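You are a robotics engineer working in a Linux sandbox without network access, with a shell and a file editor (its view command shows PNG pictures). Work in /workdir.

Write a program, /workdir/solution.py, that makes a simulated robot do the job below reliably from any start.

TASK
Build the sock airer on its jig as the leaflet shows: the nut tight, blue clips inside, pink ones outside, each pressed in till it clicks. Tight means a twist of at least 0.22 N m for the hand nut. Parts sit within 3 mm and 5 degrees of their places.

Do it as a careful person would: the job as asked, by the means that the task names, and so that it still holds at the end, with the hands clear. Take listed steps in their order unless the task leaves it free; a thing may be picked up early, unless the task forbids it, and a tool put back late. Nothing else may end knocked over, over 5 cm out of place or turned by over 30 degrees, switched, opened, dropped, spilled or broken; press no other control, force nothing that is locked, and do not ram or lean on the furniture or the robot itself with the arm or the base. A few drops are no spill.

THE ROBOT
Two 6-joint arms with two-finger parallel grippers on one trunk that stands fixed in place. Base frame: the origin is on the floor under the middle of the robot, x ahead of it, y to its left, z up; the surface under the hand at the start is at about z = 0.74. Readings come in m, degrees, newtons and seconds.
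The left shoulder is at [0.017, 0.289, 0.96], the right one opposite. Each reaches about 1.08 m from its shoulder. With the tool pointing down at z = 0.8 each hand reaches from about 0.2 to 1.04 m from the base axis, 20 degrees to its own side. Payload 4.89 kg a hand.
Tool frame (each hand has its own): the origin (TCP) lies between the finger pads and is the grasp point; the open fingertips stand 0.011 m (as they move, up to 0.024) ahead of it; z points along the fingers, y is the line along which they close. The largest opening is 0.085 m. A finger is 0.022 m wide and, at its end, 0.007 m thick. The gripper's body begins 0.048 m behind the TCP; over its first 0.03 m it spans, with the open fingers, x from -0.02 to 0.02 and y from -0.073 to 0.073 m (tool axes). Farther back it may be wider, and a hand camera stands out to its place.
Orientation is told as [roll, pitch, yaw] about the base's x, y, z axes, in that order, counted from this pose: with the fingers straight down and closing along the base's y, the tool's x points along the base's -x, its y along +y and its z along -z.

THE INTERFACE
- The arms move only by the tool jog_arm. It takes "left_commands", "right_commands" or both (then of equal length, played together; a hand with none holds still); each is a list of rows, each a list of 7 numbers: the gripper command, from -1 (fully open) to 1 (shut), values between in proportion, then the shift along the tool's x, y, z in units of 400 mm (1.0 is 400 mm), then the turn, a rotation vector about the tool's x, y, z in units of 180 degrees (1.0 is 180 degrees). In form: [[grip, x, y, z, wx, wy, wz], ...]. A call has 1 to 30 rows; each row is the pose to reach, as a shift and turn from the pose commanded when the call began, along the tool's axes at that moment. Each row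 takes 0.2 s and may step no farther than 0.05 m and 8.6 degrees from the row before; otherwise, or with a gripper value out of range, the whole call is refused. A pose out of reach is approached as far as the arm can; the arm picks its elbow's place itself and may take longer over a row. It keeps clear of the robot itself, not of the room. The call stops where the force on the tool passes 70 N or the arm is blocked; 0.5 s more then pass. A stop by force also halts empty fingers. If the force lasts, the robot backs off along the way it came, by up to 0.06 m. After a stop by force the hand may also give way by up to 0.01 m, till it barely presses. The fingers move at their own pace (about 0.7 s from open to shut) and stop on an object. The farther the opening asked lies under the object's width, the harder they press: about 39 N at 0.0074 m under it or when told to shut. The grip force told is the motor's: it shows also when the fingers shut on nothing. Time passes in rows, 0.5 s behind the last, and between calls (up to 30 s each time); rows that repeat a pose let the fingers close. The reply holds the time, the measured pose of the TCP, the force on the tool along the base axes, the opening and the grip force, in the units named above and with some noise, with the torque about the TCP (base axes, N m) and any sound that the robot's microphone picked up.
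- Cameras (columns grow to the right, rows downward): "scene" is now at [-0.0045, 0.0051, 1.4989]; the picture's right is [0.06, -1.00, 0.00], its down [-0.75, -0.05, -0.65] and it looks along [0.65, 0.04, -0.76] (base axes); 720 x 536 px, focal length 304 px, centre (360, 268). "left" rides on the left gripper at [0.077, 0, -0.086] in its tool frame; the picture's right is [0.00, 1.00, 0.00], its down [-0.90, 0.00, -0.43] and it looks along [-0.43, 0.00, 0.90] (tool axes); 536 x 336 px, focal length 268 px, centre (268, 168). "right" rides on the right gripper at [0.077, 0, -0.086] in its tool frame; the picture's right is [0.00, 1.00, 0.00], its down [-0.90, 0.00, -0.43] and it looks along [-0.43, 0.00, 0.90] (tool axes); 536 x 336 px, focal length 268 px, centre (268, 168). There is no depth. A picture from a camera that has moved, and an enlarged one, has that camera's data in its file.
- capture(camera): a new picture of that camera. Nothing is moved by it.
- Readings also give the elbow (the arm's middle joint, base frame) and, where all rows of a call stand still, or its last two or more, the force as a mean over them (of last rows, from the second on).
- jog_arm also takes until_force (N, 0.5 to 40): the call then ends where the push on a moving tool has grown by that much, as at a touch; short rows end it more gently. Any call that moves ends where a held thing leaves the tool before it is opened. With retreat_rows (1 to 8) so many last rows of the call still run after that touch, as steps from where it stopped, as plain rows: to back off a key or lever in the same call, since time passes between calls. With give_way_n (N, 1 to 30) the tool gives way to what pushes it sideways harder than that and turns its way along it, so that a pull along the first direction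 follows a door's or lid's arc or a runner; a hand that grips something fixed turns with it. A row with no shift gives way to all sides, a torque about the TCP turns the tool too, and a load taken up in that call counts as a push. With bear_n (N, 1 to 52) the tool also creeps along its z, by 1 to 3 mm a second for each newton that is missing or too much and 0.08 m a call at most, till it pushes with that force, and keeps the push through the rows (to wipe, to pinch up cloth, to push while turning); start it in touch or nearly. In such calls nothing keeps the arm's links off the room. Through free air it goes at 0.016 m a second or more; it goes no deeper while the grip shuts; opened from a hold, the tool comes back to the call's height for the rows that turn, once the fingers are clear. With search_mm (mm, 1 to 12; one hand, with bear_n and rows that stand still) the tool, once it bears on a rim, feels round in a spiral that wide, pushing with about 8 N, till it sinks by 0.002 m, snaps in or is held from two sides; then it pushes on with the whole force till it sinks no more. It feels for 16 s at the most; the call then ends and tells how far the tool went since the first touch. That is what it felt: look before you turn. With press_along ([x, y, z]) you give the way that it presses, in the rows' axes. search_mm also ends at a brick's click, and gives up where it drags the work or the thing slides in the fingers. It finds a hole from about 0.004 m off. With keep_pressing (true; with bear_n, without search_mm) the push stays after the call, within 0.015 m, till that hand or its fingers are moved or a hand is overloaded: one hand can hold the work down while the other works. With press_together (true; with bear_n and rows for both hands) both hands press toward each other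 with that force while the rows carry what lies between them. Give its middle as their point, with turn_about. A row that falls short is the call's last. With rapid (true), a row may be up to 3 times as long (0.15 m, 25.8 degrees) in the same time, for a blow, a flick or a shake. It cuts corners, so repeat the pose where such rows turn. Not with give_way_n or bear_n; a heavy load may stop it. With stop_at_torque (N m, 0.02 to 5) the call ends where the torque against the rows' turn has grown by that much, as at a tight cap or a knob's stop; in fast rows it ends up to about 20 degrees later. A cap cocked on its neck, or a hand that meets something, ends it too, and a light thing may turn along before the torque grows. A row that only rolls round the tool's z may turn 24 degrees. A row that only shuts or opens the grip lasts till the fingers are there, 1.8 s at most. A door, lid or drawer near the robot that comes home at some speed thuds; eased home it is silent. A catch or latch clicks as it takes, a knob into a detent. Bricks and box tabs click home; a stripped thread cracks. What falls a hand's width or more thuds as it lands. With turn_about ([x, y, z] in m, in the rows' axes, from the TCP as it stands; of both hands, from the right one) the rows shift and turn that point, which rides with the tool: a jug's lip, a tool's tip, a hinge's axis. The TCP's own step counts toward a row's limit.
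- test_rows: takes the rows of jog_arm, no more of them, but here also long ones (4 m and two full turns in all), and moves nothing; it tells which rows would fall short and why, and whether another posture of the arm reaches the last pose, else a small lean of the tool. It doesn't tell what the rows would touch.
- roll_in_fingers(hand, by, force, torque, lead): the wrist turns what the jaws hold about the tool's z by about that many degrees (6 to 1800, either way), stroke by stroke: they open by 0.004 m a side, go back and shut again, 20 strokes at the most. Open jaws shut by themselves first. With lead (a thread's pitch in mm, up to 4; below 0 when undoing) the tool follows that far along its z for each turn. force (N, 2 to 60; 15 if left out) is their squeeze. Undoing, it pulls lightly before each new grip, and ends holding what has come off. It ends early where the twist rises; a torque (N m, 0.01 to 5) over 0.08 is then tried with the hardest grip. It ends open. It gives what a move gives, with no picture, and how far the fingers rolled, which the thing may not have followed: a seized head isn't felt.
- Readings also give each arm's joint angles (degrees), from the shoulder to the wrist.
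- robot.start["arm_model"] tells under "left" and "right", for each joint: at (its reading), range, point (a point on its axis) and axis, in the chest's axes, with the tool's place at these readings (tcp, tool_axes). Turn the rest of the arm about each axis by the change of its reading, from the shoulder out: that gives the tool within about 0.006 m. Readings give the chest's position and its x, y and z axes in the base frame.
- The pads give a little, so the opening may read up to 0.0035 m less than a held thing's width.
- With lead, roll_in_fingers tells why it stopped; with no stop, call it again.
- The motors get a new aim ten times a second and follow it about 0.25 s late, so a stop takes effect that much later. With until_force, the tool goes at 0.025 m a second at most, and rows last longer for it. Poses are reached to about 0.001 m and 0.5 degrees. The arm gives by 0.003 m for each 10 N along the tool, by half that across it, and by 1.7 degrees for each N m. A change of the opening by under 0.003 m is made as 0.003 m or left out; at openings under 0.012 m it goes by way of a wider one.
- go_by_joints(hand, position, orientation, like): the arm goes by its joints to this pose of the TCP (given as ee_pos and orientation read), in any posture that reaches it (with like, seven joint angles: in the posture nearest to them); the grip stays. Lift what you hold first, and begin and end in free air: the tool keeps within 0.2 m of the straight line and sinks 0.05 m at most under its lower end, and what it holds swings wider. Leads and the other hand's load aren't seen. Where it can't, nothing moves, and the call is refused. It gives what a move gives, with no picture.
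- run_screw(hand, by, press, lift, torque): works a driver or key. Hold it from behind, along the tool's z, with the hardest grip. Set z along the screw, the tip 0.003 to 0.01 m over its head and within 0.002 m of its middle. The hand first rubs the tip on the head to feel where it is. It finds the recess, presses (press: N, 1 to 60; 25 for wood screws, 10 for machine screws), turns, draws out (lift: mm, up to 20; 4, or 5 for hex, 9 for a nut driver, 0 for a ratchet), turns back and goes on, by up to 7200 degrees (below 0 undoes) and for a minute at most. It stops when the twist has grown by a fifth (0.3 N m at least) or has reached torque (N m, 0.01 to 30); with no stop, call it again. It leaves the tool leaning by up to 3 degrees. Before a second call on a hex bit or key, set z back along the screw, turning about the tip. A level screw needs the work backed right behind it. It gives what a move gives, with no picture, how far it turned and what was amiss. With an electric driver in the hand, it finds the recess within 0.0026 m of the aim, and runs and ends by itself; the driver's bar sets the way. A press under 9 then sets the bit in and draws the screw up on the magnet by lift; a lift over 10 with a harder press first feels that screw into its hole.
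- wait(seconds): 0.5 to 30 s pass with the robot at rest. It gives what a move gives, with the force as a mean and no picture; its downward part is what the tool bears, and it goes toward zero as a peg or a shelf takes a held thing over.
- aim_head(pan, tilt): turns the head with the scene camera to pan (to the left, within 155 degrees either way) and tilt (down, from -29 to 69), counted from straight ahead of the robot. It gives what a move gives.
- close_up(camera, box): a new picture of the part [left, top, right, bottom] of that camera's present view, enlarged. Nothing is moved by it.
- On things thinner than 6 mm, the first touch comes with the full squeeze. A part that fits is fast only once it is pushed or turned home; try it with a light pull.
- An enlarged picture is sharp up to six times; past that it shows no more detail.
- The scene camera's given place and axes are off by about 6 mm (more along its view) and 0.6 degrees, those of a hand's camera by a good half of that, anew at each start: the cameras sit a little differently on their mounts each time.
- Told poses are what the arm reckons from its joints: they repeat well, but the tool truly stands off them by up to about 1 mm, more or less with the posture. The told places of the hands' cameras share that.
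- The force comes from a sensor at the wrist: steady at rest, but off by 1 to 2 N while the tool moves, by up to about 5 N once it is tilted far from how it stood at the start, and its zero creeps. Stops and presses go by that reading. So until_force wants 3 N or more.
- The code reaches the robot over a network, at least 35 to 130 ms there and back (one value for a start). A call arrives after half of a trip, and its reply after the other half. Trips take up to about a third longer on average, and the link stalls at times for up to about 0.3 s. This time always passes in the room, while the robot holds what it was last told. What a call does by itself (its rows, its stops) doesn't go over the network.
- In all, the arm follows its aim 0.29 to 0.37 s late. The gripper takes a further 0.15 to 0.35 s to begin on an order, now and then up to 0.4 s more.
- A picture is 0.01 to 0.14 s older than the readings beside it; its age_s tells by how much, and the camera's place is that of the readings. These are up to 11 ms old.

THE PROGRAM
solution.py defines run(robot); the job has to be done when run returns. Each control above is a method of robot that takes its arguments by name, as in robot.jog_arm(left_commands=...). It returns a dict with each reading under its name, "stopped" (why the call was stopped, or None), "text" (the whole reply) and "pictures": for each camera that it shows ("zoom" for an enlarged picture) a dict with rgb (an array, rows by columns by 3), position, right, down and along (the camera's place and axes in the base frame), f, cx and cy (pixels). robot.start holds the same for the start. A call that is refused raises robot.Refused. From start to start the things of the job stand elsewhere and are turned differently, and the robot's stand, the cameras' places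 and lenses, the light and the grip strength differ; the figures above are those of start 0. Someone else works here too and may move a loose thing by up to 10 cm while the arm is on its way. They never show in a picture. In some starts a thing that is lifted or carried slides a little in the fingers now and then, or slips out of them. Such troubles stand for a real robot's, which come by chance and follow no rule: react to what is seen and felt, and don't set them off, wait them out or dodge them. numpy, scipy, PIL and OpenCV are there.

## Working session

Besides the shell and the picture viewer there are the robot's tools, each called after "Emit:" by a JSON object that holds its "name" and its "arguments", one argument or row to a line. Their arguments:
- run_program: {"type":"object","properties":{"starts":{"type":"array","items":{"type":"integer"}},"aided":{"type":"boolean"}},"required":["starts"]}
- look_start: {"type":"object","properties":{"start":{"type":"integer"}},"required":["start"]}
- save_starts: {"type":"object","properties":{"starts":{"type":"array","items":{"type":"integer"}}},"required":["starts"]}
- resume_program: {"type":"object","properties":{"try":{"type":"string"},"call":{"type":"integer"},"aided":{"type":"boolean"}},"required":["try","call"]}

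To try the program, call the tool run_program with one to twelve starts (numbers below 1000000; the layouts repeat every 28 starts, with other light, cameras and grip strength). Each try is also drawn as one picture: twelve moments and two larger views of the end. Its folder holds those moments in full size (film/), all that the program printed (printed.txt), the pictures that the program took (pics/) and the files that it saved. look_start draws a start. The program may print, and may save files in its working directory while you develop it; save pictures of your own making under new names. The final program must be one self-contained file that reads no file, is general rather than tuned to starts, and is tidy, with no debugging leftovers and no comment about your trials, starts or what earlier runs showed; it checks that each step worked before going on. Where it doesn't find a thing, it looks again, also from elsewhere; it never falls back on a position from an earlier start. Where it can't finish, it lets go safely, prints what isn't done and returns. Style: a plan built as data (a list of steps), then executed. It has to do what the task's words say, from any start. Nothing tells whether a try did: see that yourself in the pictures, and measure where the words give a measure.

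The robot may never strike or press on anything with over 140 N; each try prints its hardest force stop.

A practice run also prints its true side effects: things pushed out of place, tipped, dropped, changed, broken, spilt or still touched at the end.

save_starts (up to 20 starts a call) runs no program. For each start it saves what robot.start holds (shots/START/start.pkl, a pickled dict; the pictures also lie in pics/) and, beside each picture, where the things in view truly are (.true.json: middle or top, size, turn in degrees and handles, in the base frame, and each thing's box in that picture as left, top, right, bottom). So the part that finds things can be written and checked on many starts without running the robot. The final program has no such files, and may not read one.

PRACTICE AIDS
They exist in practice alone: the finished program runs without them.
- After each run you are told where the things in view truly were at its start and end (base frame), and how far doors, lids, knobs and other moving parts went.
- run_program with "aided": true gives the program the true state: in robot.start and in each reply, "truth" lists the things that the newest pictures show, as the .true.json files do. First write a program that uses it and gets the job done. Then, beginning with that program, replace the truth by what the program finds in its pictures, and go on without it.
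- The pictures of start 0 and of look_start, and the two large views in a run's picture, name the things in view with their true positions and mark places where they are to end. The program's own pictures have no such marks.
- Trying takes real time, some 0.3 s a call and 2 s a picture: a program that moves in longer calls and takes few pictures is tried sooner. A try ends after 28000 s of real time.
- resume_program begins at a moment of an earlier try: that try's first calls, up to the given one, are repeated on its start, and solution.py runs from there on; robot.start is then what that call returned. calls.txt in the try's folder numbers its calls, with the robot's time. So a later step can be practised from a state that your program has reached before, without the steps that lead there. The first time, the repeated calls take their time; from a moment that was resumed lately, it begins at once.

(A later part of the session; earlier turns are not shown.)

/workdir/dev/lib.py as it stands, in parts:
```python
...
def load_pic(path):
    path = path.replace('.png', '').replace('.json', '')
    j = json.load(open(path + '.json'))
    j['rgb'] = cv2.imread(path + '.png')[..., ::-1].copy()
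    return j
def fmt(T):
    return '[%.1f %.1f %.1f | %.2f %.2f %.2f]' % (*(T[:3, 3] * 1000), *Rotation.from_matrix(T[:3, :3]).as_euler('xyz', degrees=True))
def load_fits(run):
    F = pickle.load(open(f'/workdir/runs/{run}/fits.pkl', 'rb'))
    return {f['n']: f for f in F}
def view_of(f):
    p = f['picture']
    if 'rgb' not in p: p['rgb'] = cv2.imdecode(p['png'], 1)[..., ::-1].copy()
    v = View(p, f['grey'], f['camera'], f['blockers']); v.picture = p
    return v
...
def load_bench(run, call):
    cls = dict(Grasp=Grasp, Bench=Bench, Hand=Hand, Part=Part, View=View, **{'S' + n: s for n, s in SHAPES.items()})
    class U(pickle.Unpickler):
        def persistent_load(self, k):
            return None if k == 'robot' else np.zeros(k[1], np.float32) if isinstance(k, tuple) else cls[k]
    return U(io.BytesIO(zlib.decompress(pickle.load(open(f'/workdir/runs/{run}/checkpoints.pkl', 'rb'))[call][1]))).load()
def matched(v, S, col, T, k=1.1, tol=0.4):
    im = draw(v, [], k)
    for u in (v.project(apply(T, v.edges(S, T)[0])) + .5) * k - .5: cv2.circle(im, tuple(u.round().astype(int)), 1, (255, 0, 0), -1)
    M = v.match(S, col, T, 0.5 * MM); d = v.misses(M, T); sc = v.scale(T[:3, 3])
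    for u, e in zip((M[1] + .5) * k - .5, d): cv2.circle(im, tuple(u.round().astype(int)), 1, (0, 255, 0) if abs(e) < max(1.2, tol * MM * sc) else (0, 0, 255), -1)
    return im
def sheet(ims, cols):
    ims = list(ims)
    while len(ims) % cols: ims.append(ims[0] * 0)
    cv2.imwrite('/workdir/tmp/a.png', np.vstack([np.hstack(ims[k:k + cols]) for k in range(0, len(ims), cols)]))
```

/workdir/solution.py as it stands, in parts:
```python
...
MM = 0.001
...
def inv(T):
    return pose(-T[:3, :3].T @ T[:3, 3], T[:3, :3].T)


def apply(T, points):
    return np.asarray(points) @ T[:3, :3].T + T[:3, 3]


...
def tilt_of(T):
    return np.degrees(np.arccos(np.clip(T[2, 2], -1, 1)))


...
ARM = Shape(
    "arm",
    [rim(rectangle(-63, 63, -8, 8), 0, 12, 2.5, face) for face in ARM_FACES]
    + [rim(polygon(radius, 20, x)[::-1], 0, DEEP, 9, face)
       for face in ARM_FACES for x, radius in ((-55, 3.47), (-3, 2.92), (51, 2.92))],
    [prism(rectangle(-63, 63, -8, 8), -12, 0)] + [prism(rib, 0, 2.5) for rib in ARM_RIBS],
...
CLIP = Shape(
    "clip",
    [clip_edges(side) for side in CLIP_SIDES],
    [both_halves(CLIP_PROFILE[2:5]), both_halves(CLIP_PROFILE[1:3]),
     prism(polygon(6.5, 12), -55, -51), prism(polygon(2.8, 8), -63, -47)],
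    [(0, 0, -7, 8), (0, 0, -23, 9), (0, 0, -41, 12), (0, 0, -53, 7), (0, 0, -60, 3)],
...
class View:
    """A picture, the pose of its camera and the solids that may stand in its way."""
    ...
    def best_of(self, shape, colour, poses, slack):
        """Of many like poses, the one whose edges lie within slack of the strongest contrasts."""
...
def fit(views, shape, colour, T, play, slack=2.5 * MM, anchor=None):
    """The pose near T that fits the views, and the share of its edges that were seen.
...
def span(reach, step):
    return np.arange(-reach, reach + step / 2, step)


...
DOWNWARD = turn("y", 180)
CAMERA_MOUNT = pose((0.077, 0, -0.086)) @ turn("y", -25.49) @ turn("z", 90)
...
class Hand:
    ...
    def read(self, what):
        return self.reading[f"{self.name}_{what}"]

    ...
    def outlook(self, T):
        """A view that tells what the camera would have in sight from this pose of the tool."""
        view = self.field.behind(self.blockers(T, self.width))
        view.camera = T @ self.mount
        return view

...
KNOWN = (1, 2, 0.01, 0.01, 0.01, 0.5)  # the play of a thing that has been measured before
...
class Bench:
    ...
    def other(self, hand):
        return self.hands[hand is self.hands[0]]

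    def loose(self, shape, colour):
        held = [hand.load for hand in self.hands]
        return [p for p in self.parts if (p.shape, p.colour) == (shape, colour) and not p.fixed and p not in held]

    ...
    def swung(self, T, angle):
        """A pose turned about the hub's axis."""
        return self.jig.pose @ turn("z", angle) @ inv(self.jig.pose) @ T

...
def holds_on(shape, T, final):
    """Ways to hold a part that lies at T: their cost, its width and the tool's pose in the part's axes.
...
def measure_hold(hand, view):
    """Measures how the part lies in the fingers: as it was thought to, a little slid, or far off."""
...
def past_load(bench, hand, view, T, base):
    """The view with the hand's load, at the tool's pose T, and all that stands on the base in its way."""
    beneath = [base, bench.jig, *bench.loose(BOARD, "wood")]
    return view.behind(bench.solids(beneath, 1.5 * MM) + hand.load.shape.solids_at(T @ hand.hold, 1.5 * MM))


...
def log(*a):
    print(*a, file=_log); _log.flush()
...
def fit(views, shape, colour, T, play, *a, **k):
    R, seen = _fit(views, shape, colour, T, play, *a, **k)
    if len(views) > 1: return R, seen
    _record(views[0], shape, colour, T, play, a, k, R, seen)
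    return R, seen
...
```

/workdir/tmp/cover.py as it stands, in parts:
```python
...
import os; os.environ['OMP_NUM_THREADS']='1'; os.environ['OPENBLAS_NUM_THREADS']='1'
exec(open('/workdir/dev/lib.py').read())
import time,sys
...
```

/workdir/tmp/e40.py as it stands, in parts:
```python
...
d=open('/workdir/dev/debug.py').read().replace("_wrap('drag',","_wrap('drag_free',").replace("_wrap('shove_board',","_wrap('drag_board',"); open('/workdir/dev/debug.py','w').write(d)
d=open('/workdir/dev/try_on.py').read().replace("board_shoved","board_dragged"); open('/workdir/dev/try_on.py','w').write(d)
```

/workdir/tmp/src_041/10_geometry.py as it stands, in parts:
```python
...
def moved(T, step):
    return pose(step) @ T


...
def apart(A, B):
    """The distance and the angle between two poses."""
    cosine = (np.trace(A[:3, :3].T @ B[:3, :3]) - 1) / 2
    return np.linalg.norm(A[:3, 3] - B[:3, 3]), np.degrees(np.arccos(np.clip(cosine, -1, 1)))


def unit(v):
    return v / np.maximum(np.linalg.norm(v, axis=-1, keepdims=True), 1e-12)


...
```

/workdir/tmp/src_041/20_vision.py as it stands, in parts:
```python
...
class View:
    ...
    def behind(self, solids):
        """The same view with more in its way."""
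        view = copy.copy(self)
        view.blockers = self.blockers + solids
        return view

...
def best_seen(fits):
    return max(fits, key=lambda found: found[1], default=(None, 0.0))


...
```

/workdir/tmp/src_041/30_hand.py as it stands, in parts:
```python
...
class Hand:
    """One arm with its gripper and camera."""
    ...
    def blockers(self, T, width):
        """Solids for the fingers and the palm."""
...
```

Emit:
{"name": "resume_program", "arguments": {
  "try": "041_start114",
  "call": 637,
  "aided": true
}}

```text
start 114: the program ran to its end; ended at 1354 s after 5 calls; force stops 3, the hardest at 100 N; side effects: none; picture: runs/044_start114/film.png
truly, at the start (base frame, m): airer arm middle [0.782, 0.242, 0.747], turned -33.0 degrees; airer arm middle [0.818, 0.489, 0.747], turned 16.0 degrees; airer arm middle [0.644, 0.389, 0.747], turned -83.0 degrees; airer arm middle [0.785, 0.346, 0.747], turned -25.0 degrees; airer arm middle [0.762, 0.438, 0.747], turned 2.0 degrees; airer arm middle [0.578, 0.133, 0.747], turned -119.0 degrees; sock clip middle [0.956, -0.239, 0.778], turned 17.0 degrees; sock clip middle [0.906, -0.254, 0.778], turned 17.0 degrees; sock clip middle [0.843, -0.225, 0.778], turned 17.0 degrees; sock clip middle [0.943, -0.195, 0.778], turned 17.0 degrees; sock clip middle [0.817, -0.137, 0.778], turned 17.0 degrees; sock clip middle [0.83, -0.181, 0.778], turned 17.0 degrees; sock clip middle [0.866, -0.122, 0.778], turned 17.0 degrees; sock clip middle [0.893, -0.21, 0.778], turned 17.0 degrees; sock clip middle [0.93, -0.151, 0.778], turned 17.0 degrees; sock clip middle [0.88, -0.166, 0.778], turned 17.0 degrees
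truly, at the end (base frame, m): airer arm middle [0.844, 0.092, 0.825], turned 32.0 degrees; airer arm middle [0.846, 0.012, 0.825], turned -27.0 degrees; airer arm middle [0.707, 0.006, 0.825], turned -146.0 degrees; airer arm middle [0.704, 0.089, 0.825], turned 152.0 degrees; airer arm middle [0.777, -0.031, 0.825], turned -88.0 degrees; airer arm middle [0.773, 0.131, 0.825], turned 92.0 degrees; sock clip middle [0.843, 0.013, 0.854], turned -28.0 degrees; sock clip middle [0.777, -0.028, 0.854], turned 92.0 degrees; sock clip middle [0.842, 0.09, 0.854], turned 32.0 degrees; sock clip middle [0.709, 0.007, 0.854], turned 35.0 degrees; sock clip middle [0.773, 0.128, 0.854], turned 92.0 degrees; sock clip middle [0.706, 0.087, 0.854], turned -28.0 degrees; sock clip middle [0.888, 0.119, 0.854], turned 32.0 degrees; sock clip middle [0.665, -0.06, 0.749], turned -102.0 degrees; sock clip middle [0.664, -0.023, 0.854], turned 34.0 degrees; sock clip middle [0.772, 0.182, 0.854], turned 93.0 degrees
['stopped', 'text', 't', 'left_ee_pos', 'left_orientation', 'left_ft_force', 'left_wrist_torque', 'left_grip_width', 'left_finger_force', 'left_joint angles', 'left_elbow', 'right_ee_pos', 'right_orientation', 'right_ft_force', 'right_wrist_torque', 'right_grip_width', 'right_finger_force', 'right_joint angles', 'right_elbow', 'chest position', 'chest axes', 'head pan, tilt', 'stops so far', '2.43 times; it has an f, cx and cy of its own', 'truth', 'pictures', 'arm_model']
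right [699.0 -62.1 842.2 | 1.50 1.50 -73.50] 0.0
[0.664, -0.023, 0.854] 34.0 0 [0.822, 0.885] in tool [ 47.72 -22.17 -11.14]
```

Emit:
{"name": "resume_program", "arguments": {
  "try": "041_start114",
  "call": 682,
  "aided": true
}}

```text
start 114: the program ran to its end; ended at 1448 s after 5 calls; force stops 0; side effects: none; picture: runs/045_start114/film.png
truly, at the start (base frame, m): airer arm middle [0.782, 0.242, 0.747], turned -33.0 degrees; airer arm middle [0.818, 0.489, 0.747], turned 16.0 degrees; airer arm middle [0.644, 0.389, 0.747], turned -83.0 degrees; airer arm middle [0.785, 0.346, 0.747], turned -25.0 degrees; airer arm middle [0.762, 0.438, 0.747], turned 2.0 degrees; airer arm middle [0.578, 0.133, 0.747], turned -119.0 degrees; sock clip middle [0.956, -0.239, 0.778], turned 17.0 degrees; sock clip middle [0.906, -0.254, 0.778], turned 17.0 degrees; sock clip middle [0.843, -0.225, 0.778], turned 17.0 degrees; sock clip middle [0.943, -0.195, 0.778], turned 17.0 degrees; sock clip middle [0.817, -0.137, 0.778], turned 17.0 degrees; sock clip middle [0.83, -0.181, 0.778], turned 17.0 degrees; sock clip middle [0.866, -0.122, 0.778], turned 17.0 degrees; sock clip middle [0.893, -0.21, 0.778], turned 17.0 degrees; sock clip middle [0.93, -0.151, 0.778], turned 17.0 degrees; sock clip middle [0.88, -0.166, 0.778], turned 17.0 degrees
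truly, at the end (base frame, m): airer arm middle [0.844, 0.092, 0.825], turned 32.0 degrees; airer arm middle [0.846, 0.012, 0.825], turned -27.0 degrees; airer arm middle [0.707, 0.006, 0.825], turned -146.0 degrees; airer arm middle [0.704, 0.089, 0.825], turned 152.0 degrees; airer arm middle [0.777, -0.031, 0.825], turned -88.0 degrees; airer arm middle [0.773, 0.131, 0.825], turned 92.0 degrees; sock clip middle [0.843, 0.013, 0.854], turned -28.0 degrees; sock clip middle [0.777, -0.028, 0.854], turned 92.0 degrees; sock clip middle [0.842, 0.09, 0.854], turned 32.0 degrees; sock clip middle [0.709, 0.007, 0.854], turned 35.0 degrees; sock clip middle [0.773, 0.128, 0.854], turned 92.0 degrees; sock clip middle [0.706, 0.087, 0.854], turned -28.0 degrees; sock clip middle [0.888, 0.119, 0.854], turned 32.0 degrees; sock clip middle [0.893, -0.21, 0.778], turned 17.0 degrees; sock clip middle [0.665, -0.06, 0.749], turned -102.0 degrees; sock clip middle [0.664, -0.023, 0.854], turned 34.0 degrees
['stopped', 'text', 't', 'left_ee_pos', 'left_orientation', 'left_ft_force', 'left_wrist_torque', 'left_grip_width', 'left_finger_force', 'left_joint angles', 'left_elbow', 'right_ee_pos', 'right_orientation', 'right_ft_force', 'right_wrist_torque', 'right_grip_width', 'right_finger_force', 'right_joint angles', 'right_elbow', 'chest position', 'chest axes', 'head pan, tilt', 'stops so far', '2.16 times; it has an f, cx and cy of its own', 'truth', 'pictures', 'arm_model']
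left [785.8 -47.7 914.1 | -1.00 0.20 -86.40] 0.0
```

```bash
cd /workdir && cp tmp/solution_041.py solution.py && cat > tmp/t43.py <<'EOF'
import glob,re,numpy as np
out=[]
for f in sorted(glob.glob('/workdir/runs/*/log.txt')):
    n=int(f.split('/')[-2][:3])
    if n<26: continue
    L=open(f).read().split('\n'); k0=None
    for i,l in enumerate(L):
        if l.startswith('CHECKPOINT'): step=l[11:]
        if l.startswith('PICK ->') and 'key' in l: k0=np.array([float(x) for x in re.findall(r'-?\d[\d.]*',l)])
        if l.startswith('MEASURE_HOLD ->') and 'key' in l and k0 is not None:
            k=np.array([float(x) for x in re.findall(r'-?\d[\d.]*',l)]); d=k-k0; k0=k
            if np.linalg.norm(d[6:])>2.5:
                nxt=next((x for x in L[i+1:] if x.startswith(('ENGAGE','TROUBLE','MEASURE_HOLD -> [','HAND_OVER','CHOOSE'))),'')
                print(f.split('/')[-2],step,'dkey',d[6:].round(1),'dpitch %.1f'%d[4],nxt[:34])
EOF
python tmp/t43.py | grep clip
cat > tmp/t44.py <<'EOF'
exec(open('/workdir/dev/lib.py').read())
ck=pickle.load(open('/workdir/runs/042_start114/checkpoints.pkl','rb'))
call=[c for c,v in ck.items() if v[0]=='fit pink clip 5'][0]
b=load_bench('042_start114',call); arm=b.built['arm',4]; ims=[]
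clip=b.loose(CLIP,'pink')[0]
for n,side,new in ((460,1,6),(467,1,None),(498,1,None),(693,0,0),(739,0,0),(748,0,None),(796,0,0)):
    p=load_pic(f'/workdir/runs/041_start114/pics/{n}_zoom.png'); h=b.hands[side]; b.other(h).load=None
    v=View(p,h.grey); T=v.told@inv(CAMERA_MOUNT)
    h.reading=dict(h.reading); h.reading[h.name+'_ee_pos']=T[:3,3]; h.reading[h.name+'_orientation']=Rotation.from_matrix((T@DOWNWARD)[:3,:3]).as_euler('xyz',degrees=True); h.reading[h.name+'_grip_width']=0.012
    if new is not None:
        h.load=clip; h.hold=min((inv(G) for c,w,G in holds_on(CLIP,np.eye(4),True) if c<3),key=lambda H:tilt_of(T@H))
    o=h.outlook(h.pose); v=View(p,h.grey,o.camera,o.blockers); v.picture=p
    before=h.hold
    try: measure_hold(h,v)
    except Trouble as e: print(e)
    v2=past_load(b,h,v,h.pose,arm); guess=v2.best_of(ARM,'green',[b.swung(arm.pose,a) for a in span(4,.25)],.5*MM)
    A,seen=fit([v2],ARM,'green',guess,KNOWN); arm.pose=A
    print(n,fmt(T@DOWNWARD),fmt(before@DOWNWARD),'->',fmt(h.hold@DOWNWARD),apply(h.hold,CLIP.key)*1000,'arm',fmt(A),round(seen,2))
    ims.append(matched(v,CLIP,None,h.load_pose,1))
sheet(ims,3)
EOF
python tmp/t44.py
```

```text
026_start16 229 fit blue clip 2 dkey [-0.3  0.   2.9] dpitch -0.2 ENGAGE -> [0.1 -0.3 1.2 | 0.18 0.1
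026_start16 245 fit blue clip 3 dkey [-0.1 -0.   2.7] dpitch -0.1 ENGAGE -> [-0.4 0.1 1.0 | -0.29 -0
026_start16 347 fit pink clip 3 dkey [-0.4  0.   2.8] dpitch -0.1 ENGAGE -> [-0.5 0.7 0.4 | -0.48 -0
026_start7 408 fit blue clip 6 dkey [12.7 -0.8 -0.8] dpitch 11.9 MEASURE_HOLD -> [-1.4 0.3 7.4 | 1.
026_start7 408 fit blue clip 6 dkey [-13.9   1.4  -0.5] dpitch -13.1 ENGAGE -> [-3.6 1.2 3.3 | -0.30 -1
027_start12 531 fit pink clip 5 dkey [-4.5 -0.2  1.6] dpitch 6.9 ENGAGE -> [-0.4 -0.6 -1.9 | 0.03 -
027_start15 414 fit blue clip 4 dkey [ 0.6 -0.9 -3.2] dpitch -1.2 MEASURE_HOLD -> [21.1 0.2 9.8 | -5
027_start15 414 fit blue clip 4 dkey [-2.2  0.2 -1.3] dpitch 0.3 ENGAGE -> [-0.7 7.7 -6.7 | -4.58 0
027_start2 394 fit pink clip 2 dkey [ 1.6 -0.7 -2.1] dpitch 0.1 CHOOSE_GRASP -> cost 123 right pin
027_start2 394 fit pink clip 2 dkey [ 2.4  0.4 -7.5] dpitch 0.0 MEASURE_HOLD -> [24.9 -0.3 -1.6 | 
027_start2 394 fit pink clip 2 dkey [ 1.3 -0.1 -7.5] dpitch 0.1 ENGAGE -> [2.0 -9.4 -4.6 | 5.55 -0
027_start23 253 fit blue clip 1 dkey [ 3.7  0.8 -1.3] dpitch -1.5 ENGAGE -> [-0.7 -0.4 2.9 | 1.03 0.
027_start4 274 fit blue clip 4 dkey [  1.9  -0.6 -12.9] dpitch -0.1 ENGAGE -> [-1.9 -9.7 0.9 | -0.00 0
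027_start4 274 fit blue clip 4 dkey [ 3.9  0.1 -9.5] dpitch 0.2 MEASURE_HOLD -> [23.6 -0.3 0.4 | 4
027_start4 274 fit blue clip 4 dkey [-3.5 -0.5 -3.1] dpitch 0.3 ENGAGE -> [3.0 4.3 -12.9 | -2.36 0
027_start4 274 fit blue clip 4 dkey [ 2.4  0.5 -3.9] dpitch 0.9 MEASURE_HOLD -> [9.3 -0.8 -2.8 | -
027_start4 274 fit blue clip 4 dkey [17.1  0.6  6.8] dpitch 0.8 MEASURE_HOLD -> [9.4 -0.7 -2.9 | -
027_start4 537 fit blue clip 4 dkey [-4.3  0.2  3.9] dpitch -4.0 MEASURE_HOLD -> [-22.3 0.1 9.2 | -
027_start4 537 fit blue clip 4 dkey [ 6.  -0.  -6.6] dpitch 12.3 TROUBLE the blue clip stops 9 mm o
027_start4 674 fit blue clip 6 dkey [ 6.8 -0.  -9.3] dpitch 0.2 MEASURE_HOLD -> [15.3 0.7 4.5 | -3
027_start4 674 fit blue clip 6 dkey [ 1.6 -0.  13.4] dpitch -0.1 ENGAGE -> [-0.9 -3.9 -0.2 | -1.08 
027_start4 801 fit pink clip 1 dkey [ 2.  -0.1 -1.8] dpitch 0.0 MEASURE_HOLD -> [13.9 0.3 11.7 | 3
027_start4 801 fit pink clip 1 dkey [6.1 0.6 4.1] dpitch -0.3 ENGAGE -> [1.1 -6.7 -0.3 | 3.19 -0
027_start4 917 fit pink clip 4 dkey [-24.6   0.2  19.5] dpitch -1.0 ENGAGE -> [1.4 -0.1 -1.0 | -0.28 0
027_start4 1042 fit pink clip 5 dkey [ 1.1 -0.4 -2.5] dpitch -0.6 MEASURE_HOLD -> [16.4 0.3 4.5 | -5
027_start4 1042 fit pink clip 5 dkey [-19.6   0.1 -17.9] dpitch 1.6 ENGAGE -> [0.3 -0.4 -10.0 | -0.01 
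027_start4 1042 fit pink clip 5 dkey [20.4  0.3  5.6] dpitch 1.0 MEASURE_HOLD -> [9.7 -0.6 -0.0 | -
027_start5 425 fit blue clip 4 dkey [ 2.7  0.1 -7.1] dpitch 0.0 MEASURE_HOLD -> [23.1 -0.2 3.3 | -
027_start5 425 fit blue clip 4 dkey [-2.8 -0.2 -4. ] dpitch -0.1 ENGAGE -> [0.9 -3.5 -3.5 | 5.28 0.
027_start5 425 fit blue clip 4 dkey [  2.6   0.1 -10.6] dpitch 0.2 MEASURE_HOLD -> [24.4 0.2 0.4 | 45
027_start5 568 fit blue clip 5 dkey [-13.8   0.1  -0.5] dpitch -35.0 MEASURE_HOLD -> [-19.5 0.2 5.1 | 0
027_start5 568 fit blue clip 5 dkey [19.1 -0.2 -3.8] dpitch 39.1 MEASURE_HOLD -> [-19.5 0.2 5.2 | 0
027_start5 682 fit blue clip 5 dkey [-3.6  0.1  0.3] dpitch -0.1 TROUBLE the right hand did not get
027_start7 421 fit blue clip 3 dkey [ 2.2  1.6 -3. ] dpitch -1.2 CHOOSE_GRASP -> cost 99 right blue
027_start7 421 fit blue clip 3 dkey [ 0.8 -0.  -5.3] dpitch -0.7 ENGAGE -> [-1.8 8.4 3.3 | -2.63 0.
029_start11 452 fit blue clip 6 dkey [ 2.3 -0.2 -5.7] dpitch 2.9 CHOOSE_GRASP -> cost 54 left blue 
029_start11 452 fit blue clip 6 dkey [-2.8  0.   3.9] dpitch -0.1 HAND_OVER -> cost 5 right blue cli
029_start11 452 fit blue clip 6 dkey [0.1 0.4 4.4] dpitch -0.0 ENGAGE -> [-0.0 0.8 2.2 | -0.49 0.
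029_start12 396 fit blue clip 5 dkey [ 0.2 -0.  -2.6] dpitch -0.6 CHOOSE_GRASP -> cost 92 left blue 
029_start12 706 fit pink clip 4 dkey [ 3.1  0.2 -4.8] dpitch 1.5 CHOOSE_GRASP -> cost 91 left pink 
029_start15 582 fit blue clip 4 dkey [ 3.4 -0.6 -3.4] dpitch -0.8 HAND_OVER -> cost 6 left blue clip
029_start15 582 fit blue clip 4 dkey [ 1.  -0.2 -2.7] dpitch -2.0 ENGAGE -> [-0.0 -0.7 0.7 | 0.37 0.
029_start2 534 fit pink clip 6 dkey [-41.1  -0.2   0.6] dpitch 0.0 TROUBLE a pose is out of the left 
029_start2 595 fit pink clip 6 dkey [-8.1  0.   8.9] dpitch 1.1 HAND_OVER -> cost 23 left pink cli
029_start2 595 fit pink clip 6 dkey [-4.2 -0.5 12.3] dpitch 2.9 ENGAGE -> [0.5 0.0 2.5 | 0.27 0.59
029_start23 252 fit blue clip 1 dkey [-16.6   0.6 -23.5] dpitch 4.0 MEASURE_HOLD -> [20.3 0.5 2.3 | -5
029_start27 374 fit blue clip 2 dkey [-9.1  0.1  1.5] dpitch 0.1 MEASURE_HOLD -> [-8.9 -0.2 -4.4 | 
033_start35 283 fit blue clip 2 dkey [-2.2  0.2  2.7] dpitch -0.1 HAND_OVER -> cost 22 right blue cl
033_start35 411 fit blue clip 3 dkey [-1.6 -0.1  4.4] dpitch 2.4 ENGAGE -> [-1.2 -0.4 0.1 | 0.19 -0
033_start50 211 fit blue clip 1 dkey [-0.1 -0.   3.1] dpitch 0.0 ENGAGE -> [-0.0 0.1 1.2 | -0.23 0.
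037_start57 246 fit blue clip 1 dkey [-0.3 -0.2  2.6] dpitch -0.1 ENGAGE -> [-0.0 0.4 1.2 | -0.31 -0
039_start104 459 fit pink clip 2 dkey [1.5 0.2 2.5] dpitch -2.4 MEASURE_HOLD -> [-2.2 -0.4 8.2 | 0
039_start105 532 fit pink clip 1 dkey [-2.2  0.1 11.5] dpitch -0.6 HAND_OVER -> cost 19 right pink cl
039_start105 532 fit pink clip 1 dkey [-13.7   0.1   1. ] dpitch -13.8 TROUBLE a pose is out of the right
039_start105 667 fit pink clip 4 dkey [ 3.6  0.6 -6. ] dpitch -0.5 CHOOSE_GRASP -> cost 92 right pink
039_start88 369 fit blue clip 5 dkey [ -2.1   0.2 -13.4] dpitch 0.8 MEASURE_HOLD -> [20.7 0.3 -0.7 | -
039_start88 369 fit blue clip 5 dkey [1.7 0.4 2.5] dpitch 0.0 MEASURE_HOLD -> [18.5 -0.2 2.7 | -
039_start88 369 fit blue clip 5 dkey [0.9 1.6 5.8] dpitch 0.7 TROUBLE the blue clip stops 10 mm 
039_start89 316 fit blue clip 3 dkey [ 5.4  0.6 -2.3] dpitch -1.2 MEASURE_HOLD -> [-21.9 0.6 7.6 | -
039_start89 316 fit blue clip 3 dkey [ 2.6 -0.1 -1.9] dpitch -0.2 MEASURE_HOLD -> [-23.1 0.4 9.4 | -
460 [779.8 -82.5 922.3 | 0.25 -5.94 92.46] [-1.5 0.0 4.7 | 0.00 6.00 0.00] -> [11.4 0.4 5.7 | 1.05 -16.91 0.61] [-6.876 -0.963 65.964] arm [777.1 -30.4 829.6 | 0.00 0.00 -88.77] 0.91
467 [777.8 -49.2 920.4 | 1.26 16.62 92.24] [11.4 0.4 5.7 | 1.05 -16.91 0.61] -> [11.4 0.4 5.7 | 1.06 -16.92 0.62] [-6.874 -0.961 65.977] arm [776.9 -30.3 829.6 | 0.00 0.00 -88.61] 0.82
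498 [777.4 -48.5 919.8 | 1.17 16.96 92.63] [11.4 0.4 5.7 | 1.06 -16.92 0.62] -> [11.5 0.4 5.7 | 0.97 -16.91 0.63] [-6.813 -0.894 65.93 ] arm [777.0 -30.0 829.6 | 0.00 0.00 -88.60] 0.8
693 [778.5 -84.9 922.3 | 0.08 5.78 -88.85] [1.5 0.0 4.7 | 0.00 -6.00 0.00] -> [-0.8 -1.7 9.2 | -0.10 -37.73 -3.94] [-39.249   1.046  58.995] arm [775.6 -30.5 829.6 | 0.00 0.00 -89.45] 0.73
739 [777.7 -81.0 922.9 | 0.09 -0.02 -88.78] [-0.0 0.0 3.5 | 0.00 0.00 0.00] -> [-3.4 -0.0 8.7 | -0.06 1.29 -0.18] [-2.031  0.016 71.659] arm [776.5 -30.4 829.6 | 0.00 0.00 -88.54] 1.0
748 [777.3 -76.2 929.0 | 0.07 -2.38 -88.82] [-3.4 -0.0 8.7 | -0.06 1.29 -0.18] -> [-3.5 -0.1 8.7 | -0.04 1.30 -0.19] [-2.032 -0.027 71.645] arm [776.0 -30.1 829.6 | 0.00 0.00 -88.53] 1.0
796 [777.4 -82.1 923.1 | 0.10 0.03 -88.48] [-0.0 0.0 3.5 | 0.00 0.00 0.00] -> [-1.5 -0.2 5.6 | 0.08 0.35 -0.16] [-1.09  -0.296 68.569] arm [776.4 -30.6 829.6 | 0.00 0.00 -88.25] 1.0
```

View /workdir/tmp/a.png

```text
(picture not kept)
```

```bash
cd /workdir && cat > tmp/t45.py <<'EOF'
exec(open('/workdir/dev/lib.py').read())
import re
pairs=[]
for f in sorted(glob.glob('/workdir/runs/03[3-9]*/log.txt')+glob.glob('/workdir/runs/029*/log.txt')):
    L=open(f).read().split('\n'); run=f.split('/')[-2]; F=None
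    for i,l in enumerate(L):
        if l.strip()=='HAND_OVER':
            j=next(k for k in range(i+1,len(L)) if L[k].startswith(('HAND_OVER ->','TROUBLE','REAL')))
            m=[k for k in range(i,j) if L[k].startswith('MEASURE_HOLD ->')]
            if not m: continue
            g=[int(L[k].split()[1]) for k in range(i,m[0]) if L[k].startswith('  fit')]
            r=[int(L[k].split()[1]) for k in range(m[0],j) if L[k].startswith('  fit')]
            if not r: continue
            F=F or load_fits(run)
            nxt=[x[:90] for x in L[j:j+40] if x.startswith(('ENGAGE','TROUBLE','MEASURE_HOLD -> ['))][:2]
            pk=[x[:90] for x in L[i:j] if x.startswith('PICK')]
            pairs.append((run,F[g[0]],F[r[0]],F[r[-1]]['R'],F[r[-1]]['seen'],pk+nxt))
pickle.dump(pairs,open('/workdir/tmp/pairs.pkl','wb')); print(len(pairs))
EOF
python tmp/t45.py; cat > tmp/t46.py <<'EOF'
exec(open('/workdir/dev/lib.py').read())
import sys
pairs=pickle.load(open('/workdir/tmp/pairs.pkl','rb')); ims=[]
for n,(run,g,r,R,seen,txt) in enumerate(pairs):
    vg,vr=view_of(g),view_of(r); T0=r['T']
    Tg=vg.told@inv(CAMERA_MOUNT); hold=inv(Tg)@T0; w=0.012 if abs(hold[1,1])>.7 else 0.019
    pic=vr.picture; vr=vr.behind(Hand.blockers(None,Tg,w))
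    mid=apply(T0,CLIP.points).mean(0); ray=unit(mid-vg.camera[:3,3])
    res=[fit([vg,vr],CLIP,None,moved(T0,ray*d*MM),[10,10,10,5,5,5],4*MM) for d in span(12,4)]
    T,s=best_seen(res); T,s=fit([vg,vr],CLIP,None,T,[10,10,10,5,5,5],1.8*MM)
    Tr=vr.told@inv(CAMERA_MOUNT)
    print(n,run,'flat' if w<.013 else 'prof','old %.2f new %.2f'%(seen,s),'key new-old',1000*(apply(T,CLIP.key)-apply(R,CLIP.key))@Tr[:3,:3],'ang %.1f'%apart(T,R)[1],'from T0 %.1f'%(1000*apart(T,T0)[0]),'|',' '.join(t[t.index('key'):] if 'key' in t else t[:26] for t in txt))
    ims+=[matched(vg,CLIP,None,T,.6),matched(vr,CLIP,None,T,.6)]
pickle.dump(ims,open('/workdir/tmp/ims.pkl','wb')); sheet(ims[-32:],4)
EOF
python tmp/t46.py
```

```text
37
0 029_start11 prof old 0.80 new 0.92 key new-old [-0.559  0.345  0.679] ang 1.0 from T0 1.2 | key [-0.63  0.   66.81] key [-0.56  0.05 67.15] key [-0.86  0.09 67.37]
1 029_start11 prof old 0.80 new 0.94 key new-old [-0.956  0.411  1.251] ang 1.5 from T0 1.6 | key [ 4.49  0.   67.64] TROUBLE practice drop
2 029_start11 flat old 0.80 new 0.76 key new-old [-7.758  0.706  4.127] ang 7.1 from T0 6.1 | key [ 0.69  0.   66.91] key [ 0.74  0.44 71.27] ENGAGE -> [-0.0 0.8 2.2 | 
3 029_start11 prof old 0.80 new 0.91 key new-old [-0.77   0.09   1.081] ang 0.3 from T0 1.5 | key [ 5.36 -0.   67.57] key [ 5.29  0.03 68.01] key [ 5.18 -0.18 68.31]
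4 029_start12 prof old 0.80 new 0.88 key new-old [-2.155 -0.042  2.899] ang 0.3 from T0 3.3 | key [-0.85  0.   67.34] key [-0.85  0.35 67.3 ] key [-0.89  0.25 67.3 ]
5 029_start12 prof old 0.80 new 0.84 key new-old [-0.805 -0.857  1.566] ang 1.6 from T0 2.6 | key [ 0.56  0.   67.35] key [ 0.38 -0.1  67.87] key [ 0.14 -0.02 67.96]
6 029_start15 prof old 0.80 new 0.86 key new-old [0.775 0.168 0.456] ang 0.9 from T0 1.2 | key [-0.27  0.   67.15] key [-0.47 -0.03 67.37] ENGAGE -> [-0.4 0.6 2.1 | 
7 029_start15 flat old 0.88 new 0.97 key new-old [ 0.557  0.365 -3.654] ang 1.5 from T0 4.5 | key [-0.16  0.   66.24] key [ 0.83 -0.17 63.52] ENGAGE -> [-0.0 -0.7 0.7 |
8 029_start15 flat old 1.00 new 0.75 key new-old [ 1.083 -0.049 -0.704] ang 0.9 from T0 1.0 | key [-0.24  0.   65.72] TROUBLE practice drop
9 029_start15 prof old 0.82 new 0.94 key new-old [ 0.723 -0.443  0.658] ang 1.5 from T0 1.2 | key [-0.17  0.   66.67] key [-0.18 -0.29 66.76] ENGAGE -> [0.6 0.7 2.1 | -
10 029_start19 prof old 0.81 new 0.77 key new-old [-1.364 -0.445  1.346] ang 0.8 from T0 1.5 | key [ 0.23  0.   66.29] key [-0.02  0.   66.75] ENGAGE -> [-0.1 0.1 2.4 | 
11 029_start2 prof old 0.81 new 0.93 key new-old [-0.851  0.091  0.714] ang 0.5 from T0 0.7 | key [ 0.68  0.   65.19] TROUBLE practice drop TROUBLE the fingers did no
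12 029_start2 prof old 0.85 new 0.92 key new-old [-1.212 -0.015  0.712] ang 0.7 from T0 0.8 | key [-0.04  0.   66.03] TROUBLE practice drop
13 029_start2 flat old 0.78 new 0.87 key new-old [-4.232 -0.243 10.294] ang 2.0 from T0 11.4 | key [10.61 -0.   67.45] key [ 6.4  -0.54 79.76] ENGAGE -> [0.5 0.0 2.5 | 0
14 029_start23 prof old 0.80 new 0.94 key new-old [-0.746  0.869  0.657] ang 2.6 from T0 0.7 | key [ 0.2   0.   66.84] TROUBLE practice drop
15 029_start23 prof old 0.80 new 0.78 key new-old [-1.563  0.334  2.409] ang 0.7 from T0 2.4 | key [ 0.35  0.   66.85] TROUBLE practice drop
16 029_start23 prof old 0.80 new 0.81 key new-old [0.315 0.837 1.311] ang 3.8 from T0 1.9 | key [ 0.84  0.   66.59] key [ 0.71 -0.21 66.24] ENGAGE -> [0.9 -0.0 2.2 | 
17 029_start27 prof old 0.80 new 0.90 key new-old [ 0.438 -0.58   0.483] ang 1.6 from T0 1.5 | key [ 0.34  0.   67.17] key [ 0.13  0.12 67.79] key [-0.22  0.09 67.95]
18 029_start27 prof old 0.80 new 0.93 key new-old [-0.988 -0.38   0.671] ang 1.3 from T0 0.8 | key [-0.52  0.   66.42] key [-0.25 -0.05 66.61] ENGAGE -> [0.2 0.2 2.5 | 0
19 029_start4 prof old 0.80 new 0.97 key new-old [ 0.532  0.155 -0.191] ang 0.6 from T0 0.3 | key [ 0.02  0.   66.26] key [-0.35  0.19 66.13] ENGAGE -> [0.1 -0.0 2.2 | 
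20 029_start5 prof old 0.81 new 0.78 key new-old [-2.624  1.31   1.875] ang 4.3 from T0 2.0 | key [-0.47  0.   65.91] key [-0.61  0.   66.24] ENGAGE -> [-0.3 0.3 2.1 | 
21 029_start5 prof old 0.80 new 0.73 key new-old [-1.853 -0.407  1.337] ang 1.8 from T0 1.5 | key [-0.38  0.   66.99] key [-0.46  0.03 67.59] ENGAGE -> [-0.0 0.5 2.0 | 
22 029_start5 prof old 0.80 new 0.88 key new-old [-1.26  -0.453  1.101] ang 1.6 from T0 1.1 | key [-0.37  0.   66.28] key [-0.24  0.16 66.89] key [-0.19  0.14 66.85]
23 029_start7 prof old 0.80 new 0.93 key new-old [-0.236  0.705  0.671] ang 2.3 from T0 1.1 | key [ 0.85  0.   66.39] TROUBLE practice drop
24 033_start35 prof old 0.80 new 0.95 key new-old [-0.958  0.023  1.879] ang 0.9 from T0 2.5 | key [10.52 -0.   68.01] key [10.99 -0.05 69.01] key [11.01  0.06 69.1 ]
25 037_start69 prof old 0.79 new 0.86 key new-old [-0.825  0.135  1.333] ang 0.5 from T0 1.3 | key [-0.4   0.   66.33] key [-0.62 -0.33 66.88] ENGAGE -> [-0.1 -0.0 2.1 |
26 039_start104 prof old 0.79 new 0.94 key new-old [-0.022  0.747  0.105] ang 2.3 from T0 0.3 | key [ 0.04  0.   66.22] key [-0.26 -0.14 67.94] ENGAGE -> [0.3 0.3 2.2 | 0
27 039_start104 flat old 1.00 new 0.85 key new-old [-0.093 -0.02  -3.179] ang 2.1 from T0 4.2 | key [ 0.7   0.   66.63] key [ 0.36 -0.11 66.28] key [ 0.32 -0.12 66.25]
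28 039_start105 prof old 0.81 new 0.84 key new-old [0.548 0.163 2.598] ang 0.4 from T0 3.4 | key [ 5.89  0.   67.9 ] key [ 5.82  0.03 67.96] key [ 5.59 -0.02 68.22]
29 039_start105 flat old 0.75 new 0.79 key new-old [-15.653   1.088   7.637] ang 12.9 from T0 7.8 | key [11.05  0.   67.43] key [-2.66  0.11 68.45] TROUBLE a pose is out of t
30 039_start105 prof old 0.80 new 0.92 key new-old [-0.413  0.327  0.379] ang 0.6 from T0 0.6 | key [ 0.59  0.   66.66] key [ 0.24 -0.07 66.86] ENGAGE -> [0.6 0.6 1.8 | -
31 039_start108 prof old 0.80 new 0.96 key new-old [-0.118  0.414  0.207] ang 1.3 from T0 0.6 | key [ 0.26  0.   66.42] key [ 0.16 -0.14 66.69] ENGAGE -> [0.1 -0.6 2.3 | 
32 039_start85 prof old 0.78 new 0.67 key new-old [-2.186  0.017  2.176] ang 0.7 from T0 2.2 | key [ 0.24  0.   66.8 ] key [ 0.41  0.1  67.25] key [ 0.53  0.2  67.24]
33 039_start85 prof old 0.81 new 0.85 key new-old [ 1.075 -0.542  0.582] ang 1.4 from T0 1.5 | key [-0.09  0.   67.09] key [-0.36 -0.2  67.16] ENGAGE -> [0.2 0.3 1.9 | -
34 039_start89 prof old 0.82 new 0.84 key new-old [0.36  0.013 2.81 ] ang 0.4 from T0 3.2 | key [ 5.21 -0.   67.63] key [ 5.32  0.15 67.59] ENGAGE -> [-0.4 -0.2 1.9 |
35 039_start89 prof old 0.80 new 0.91 key new-old [-0.901 -0.733  1.235] ang 1.7 from T0 2.1 | key [-0.24  0.   66.47] key [-0.7  -0.01 66.37] ENGAGE -> [-0.7 -0.1 2.5 |
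36 039_start99 prof old 0.86 new 0.79 key new-old [-3.075 -0.717  2.38 ] ang 1.9 from T0 2.8 | key [-0.52  0.   66.24] key [-0.87 -0.16 66.38] ENGAGE -> [0.2 -0.0 1.7 | 
```

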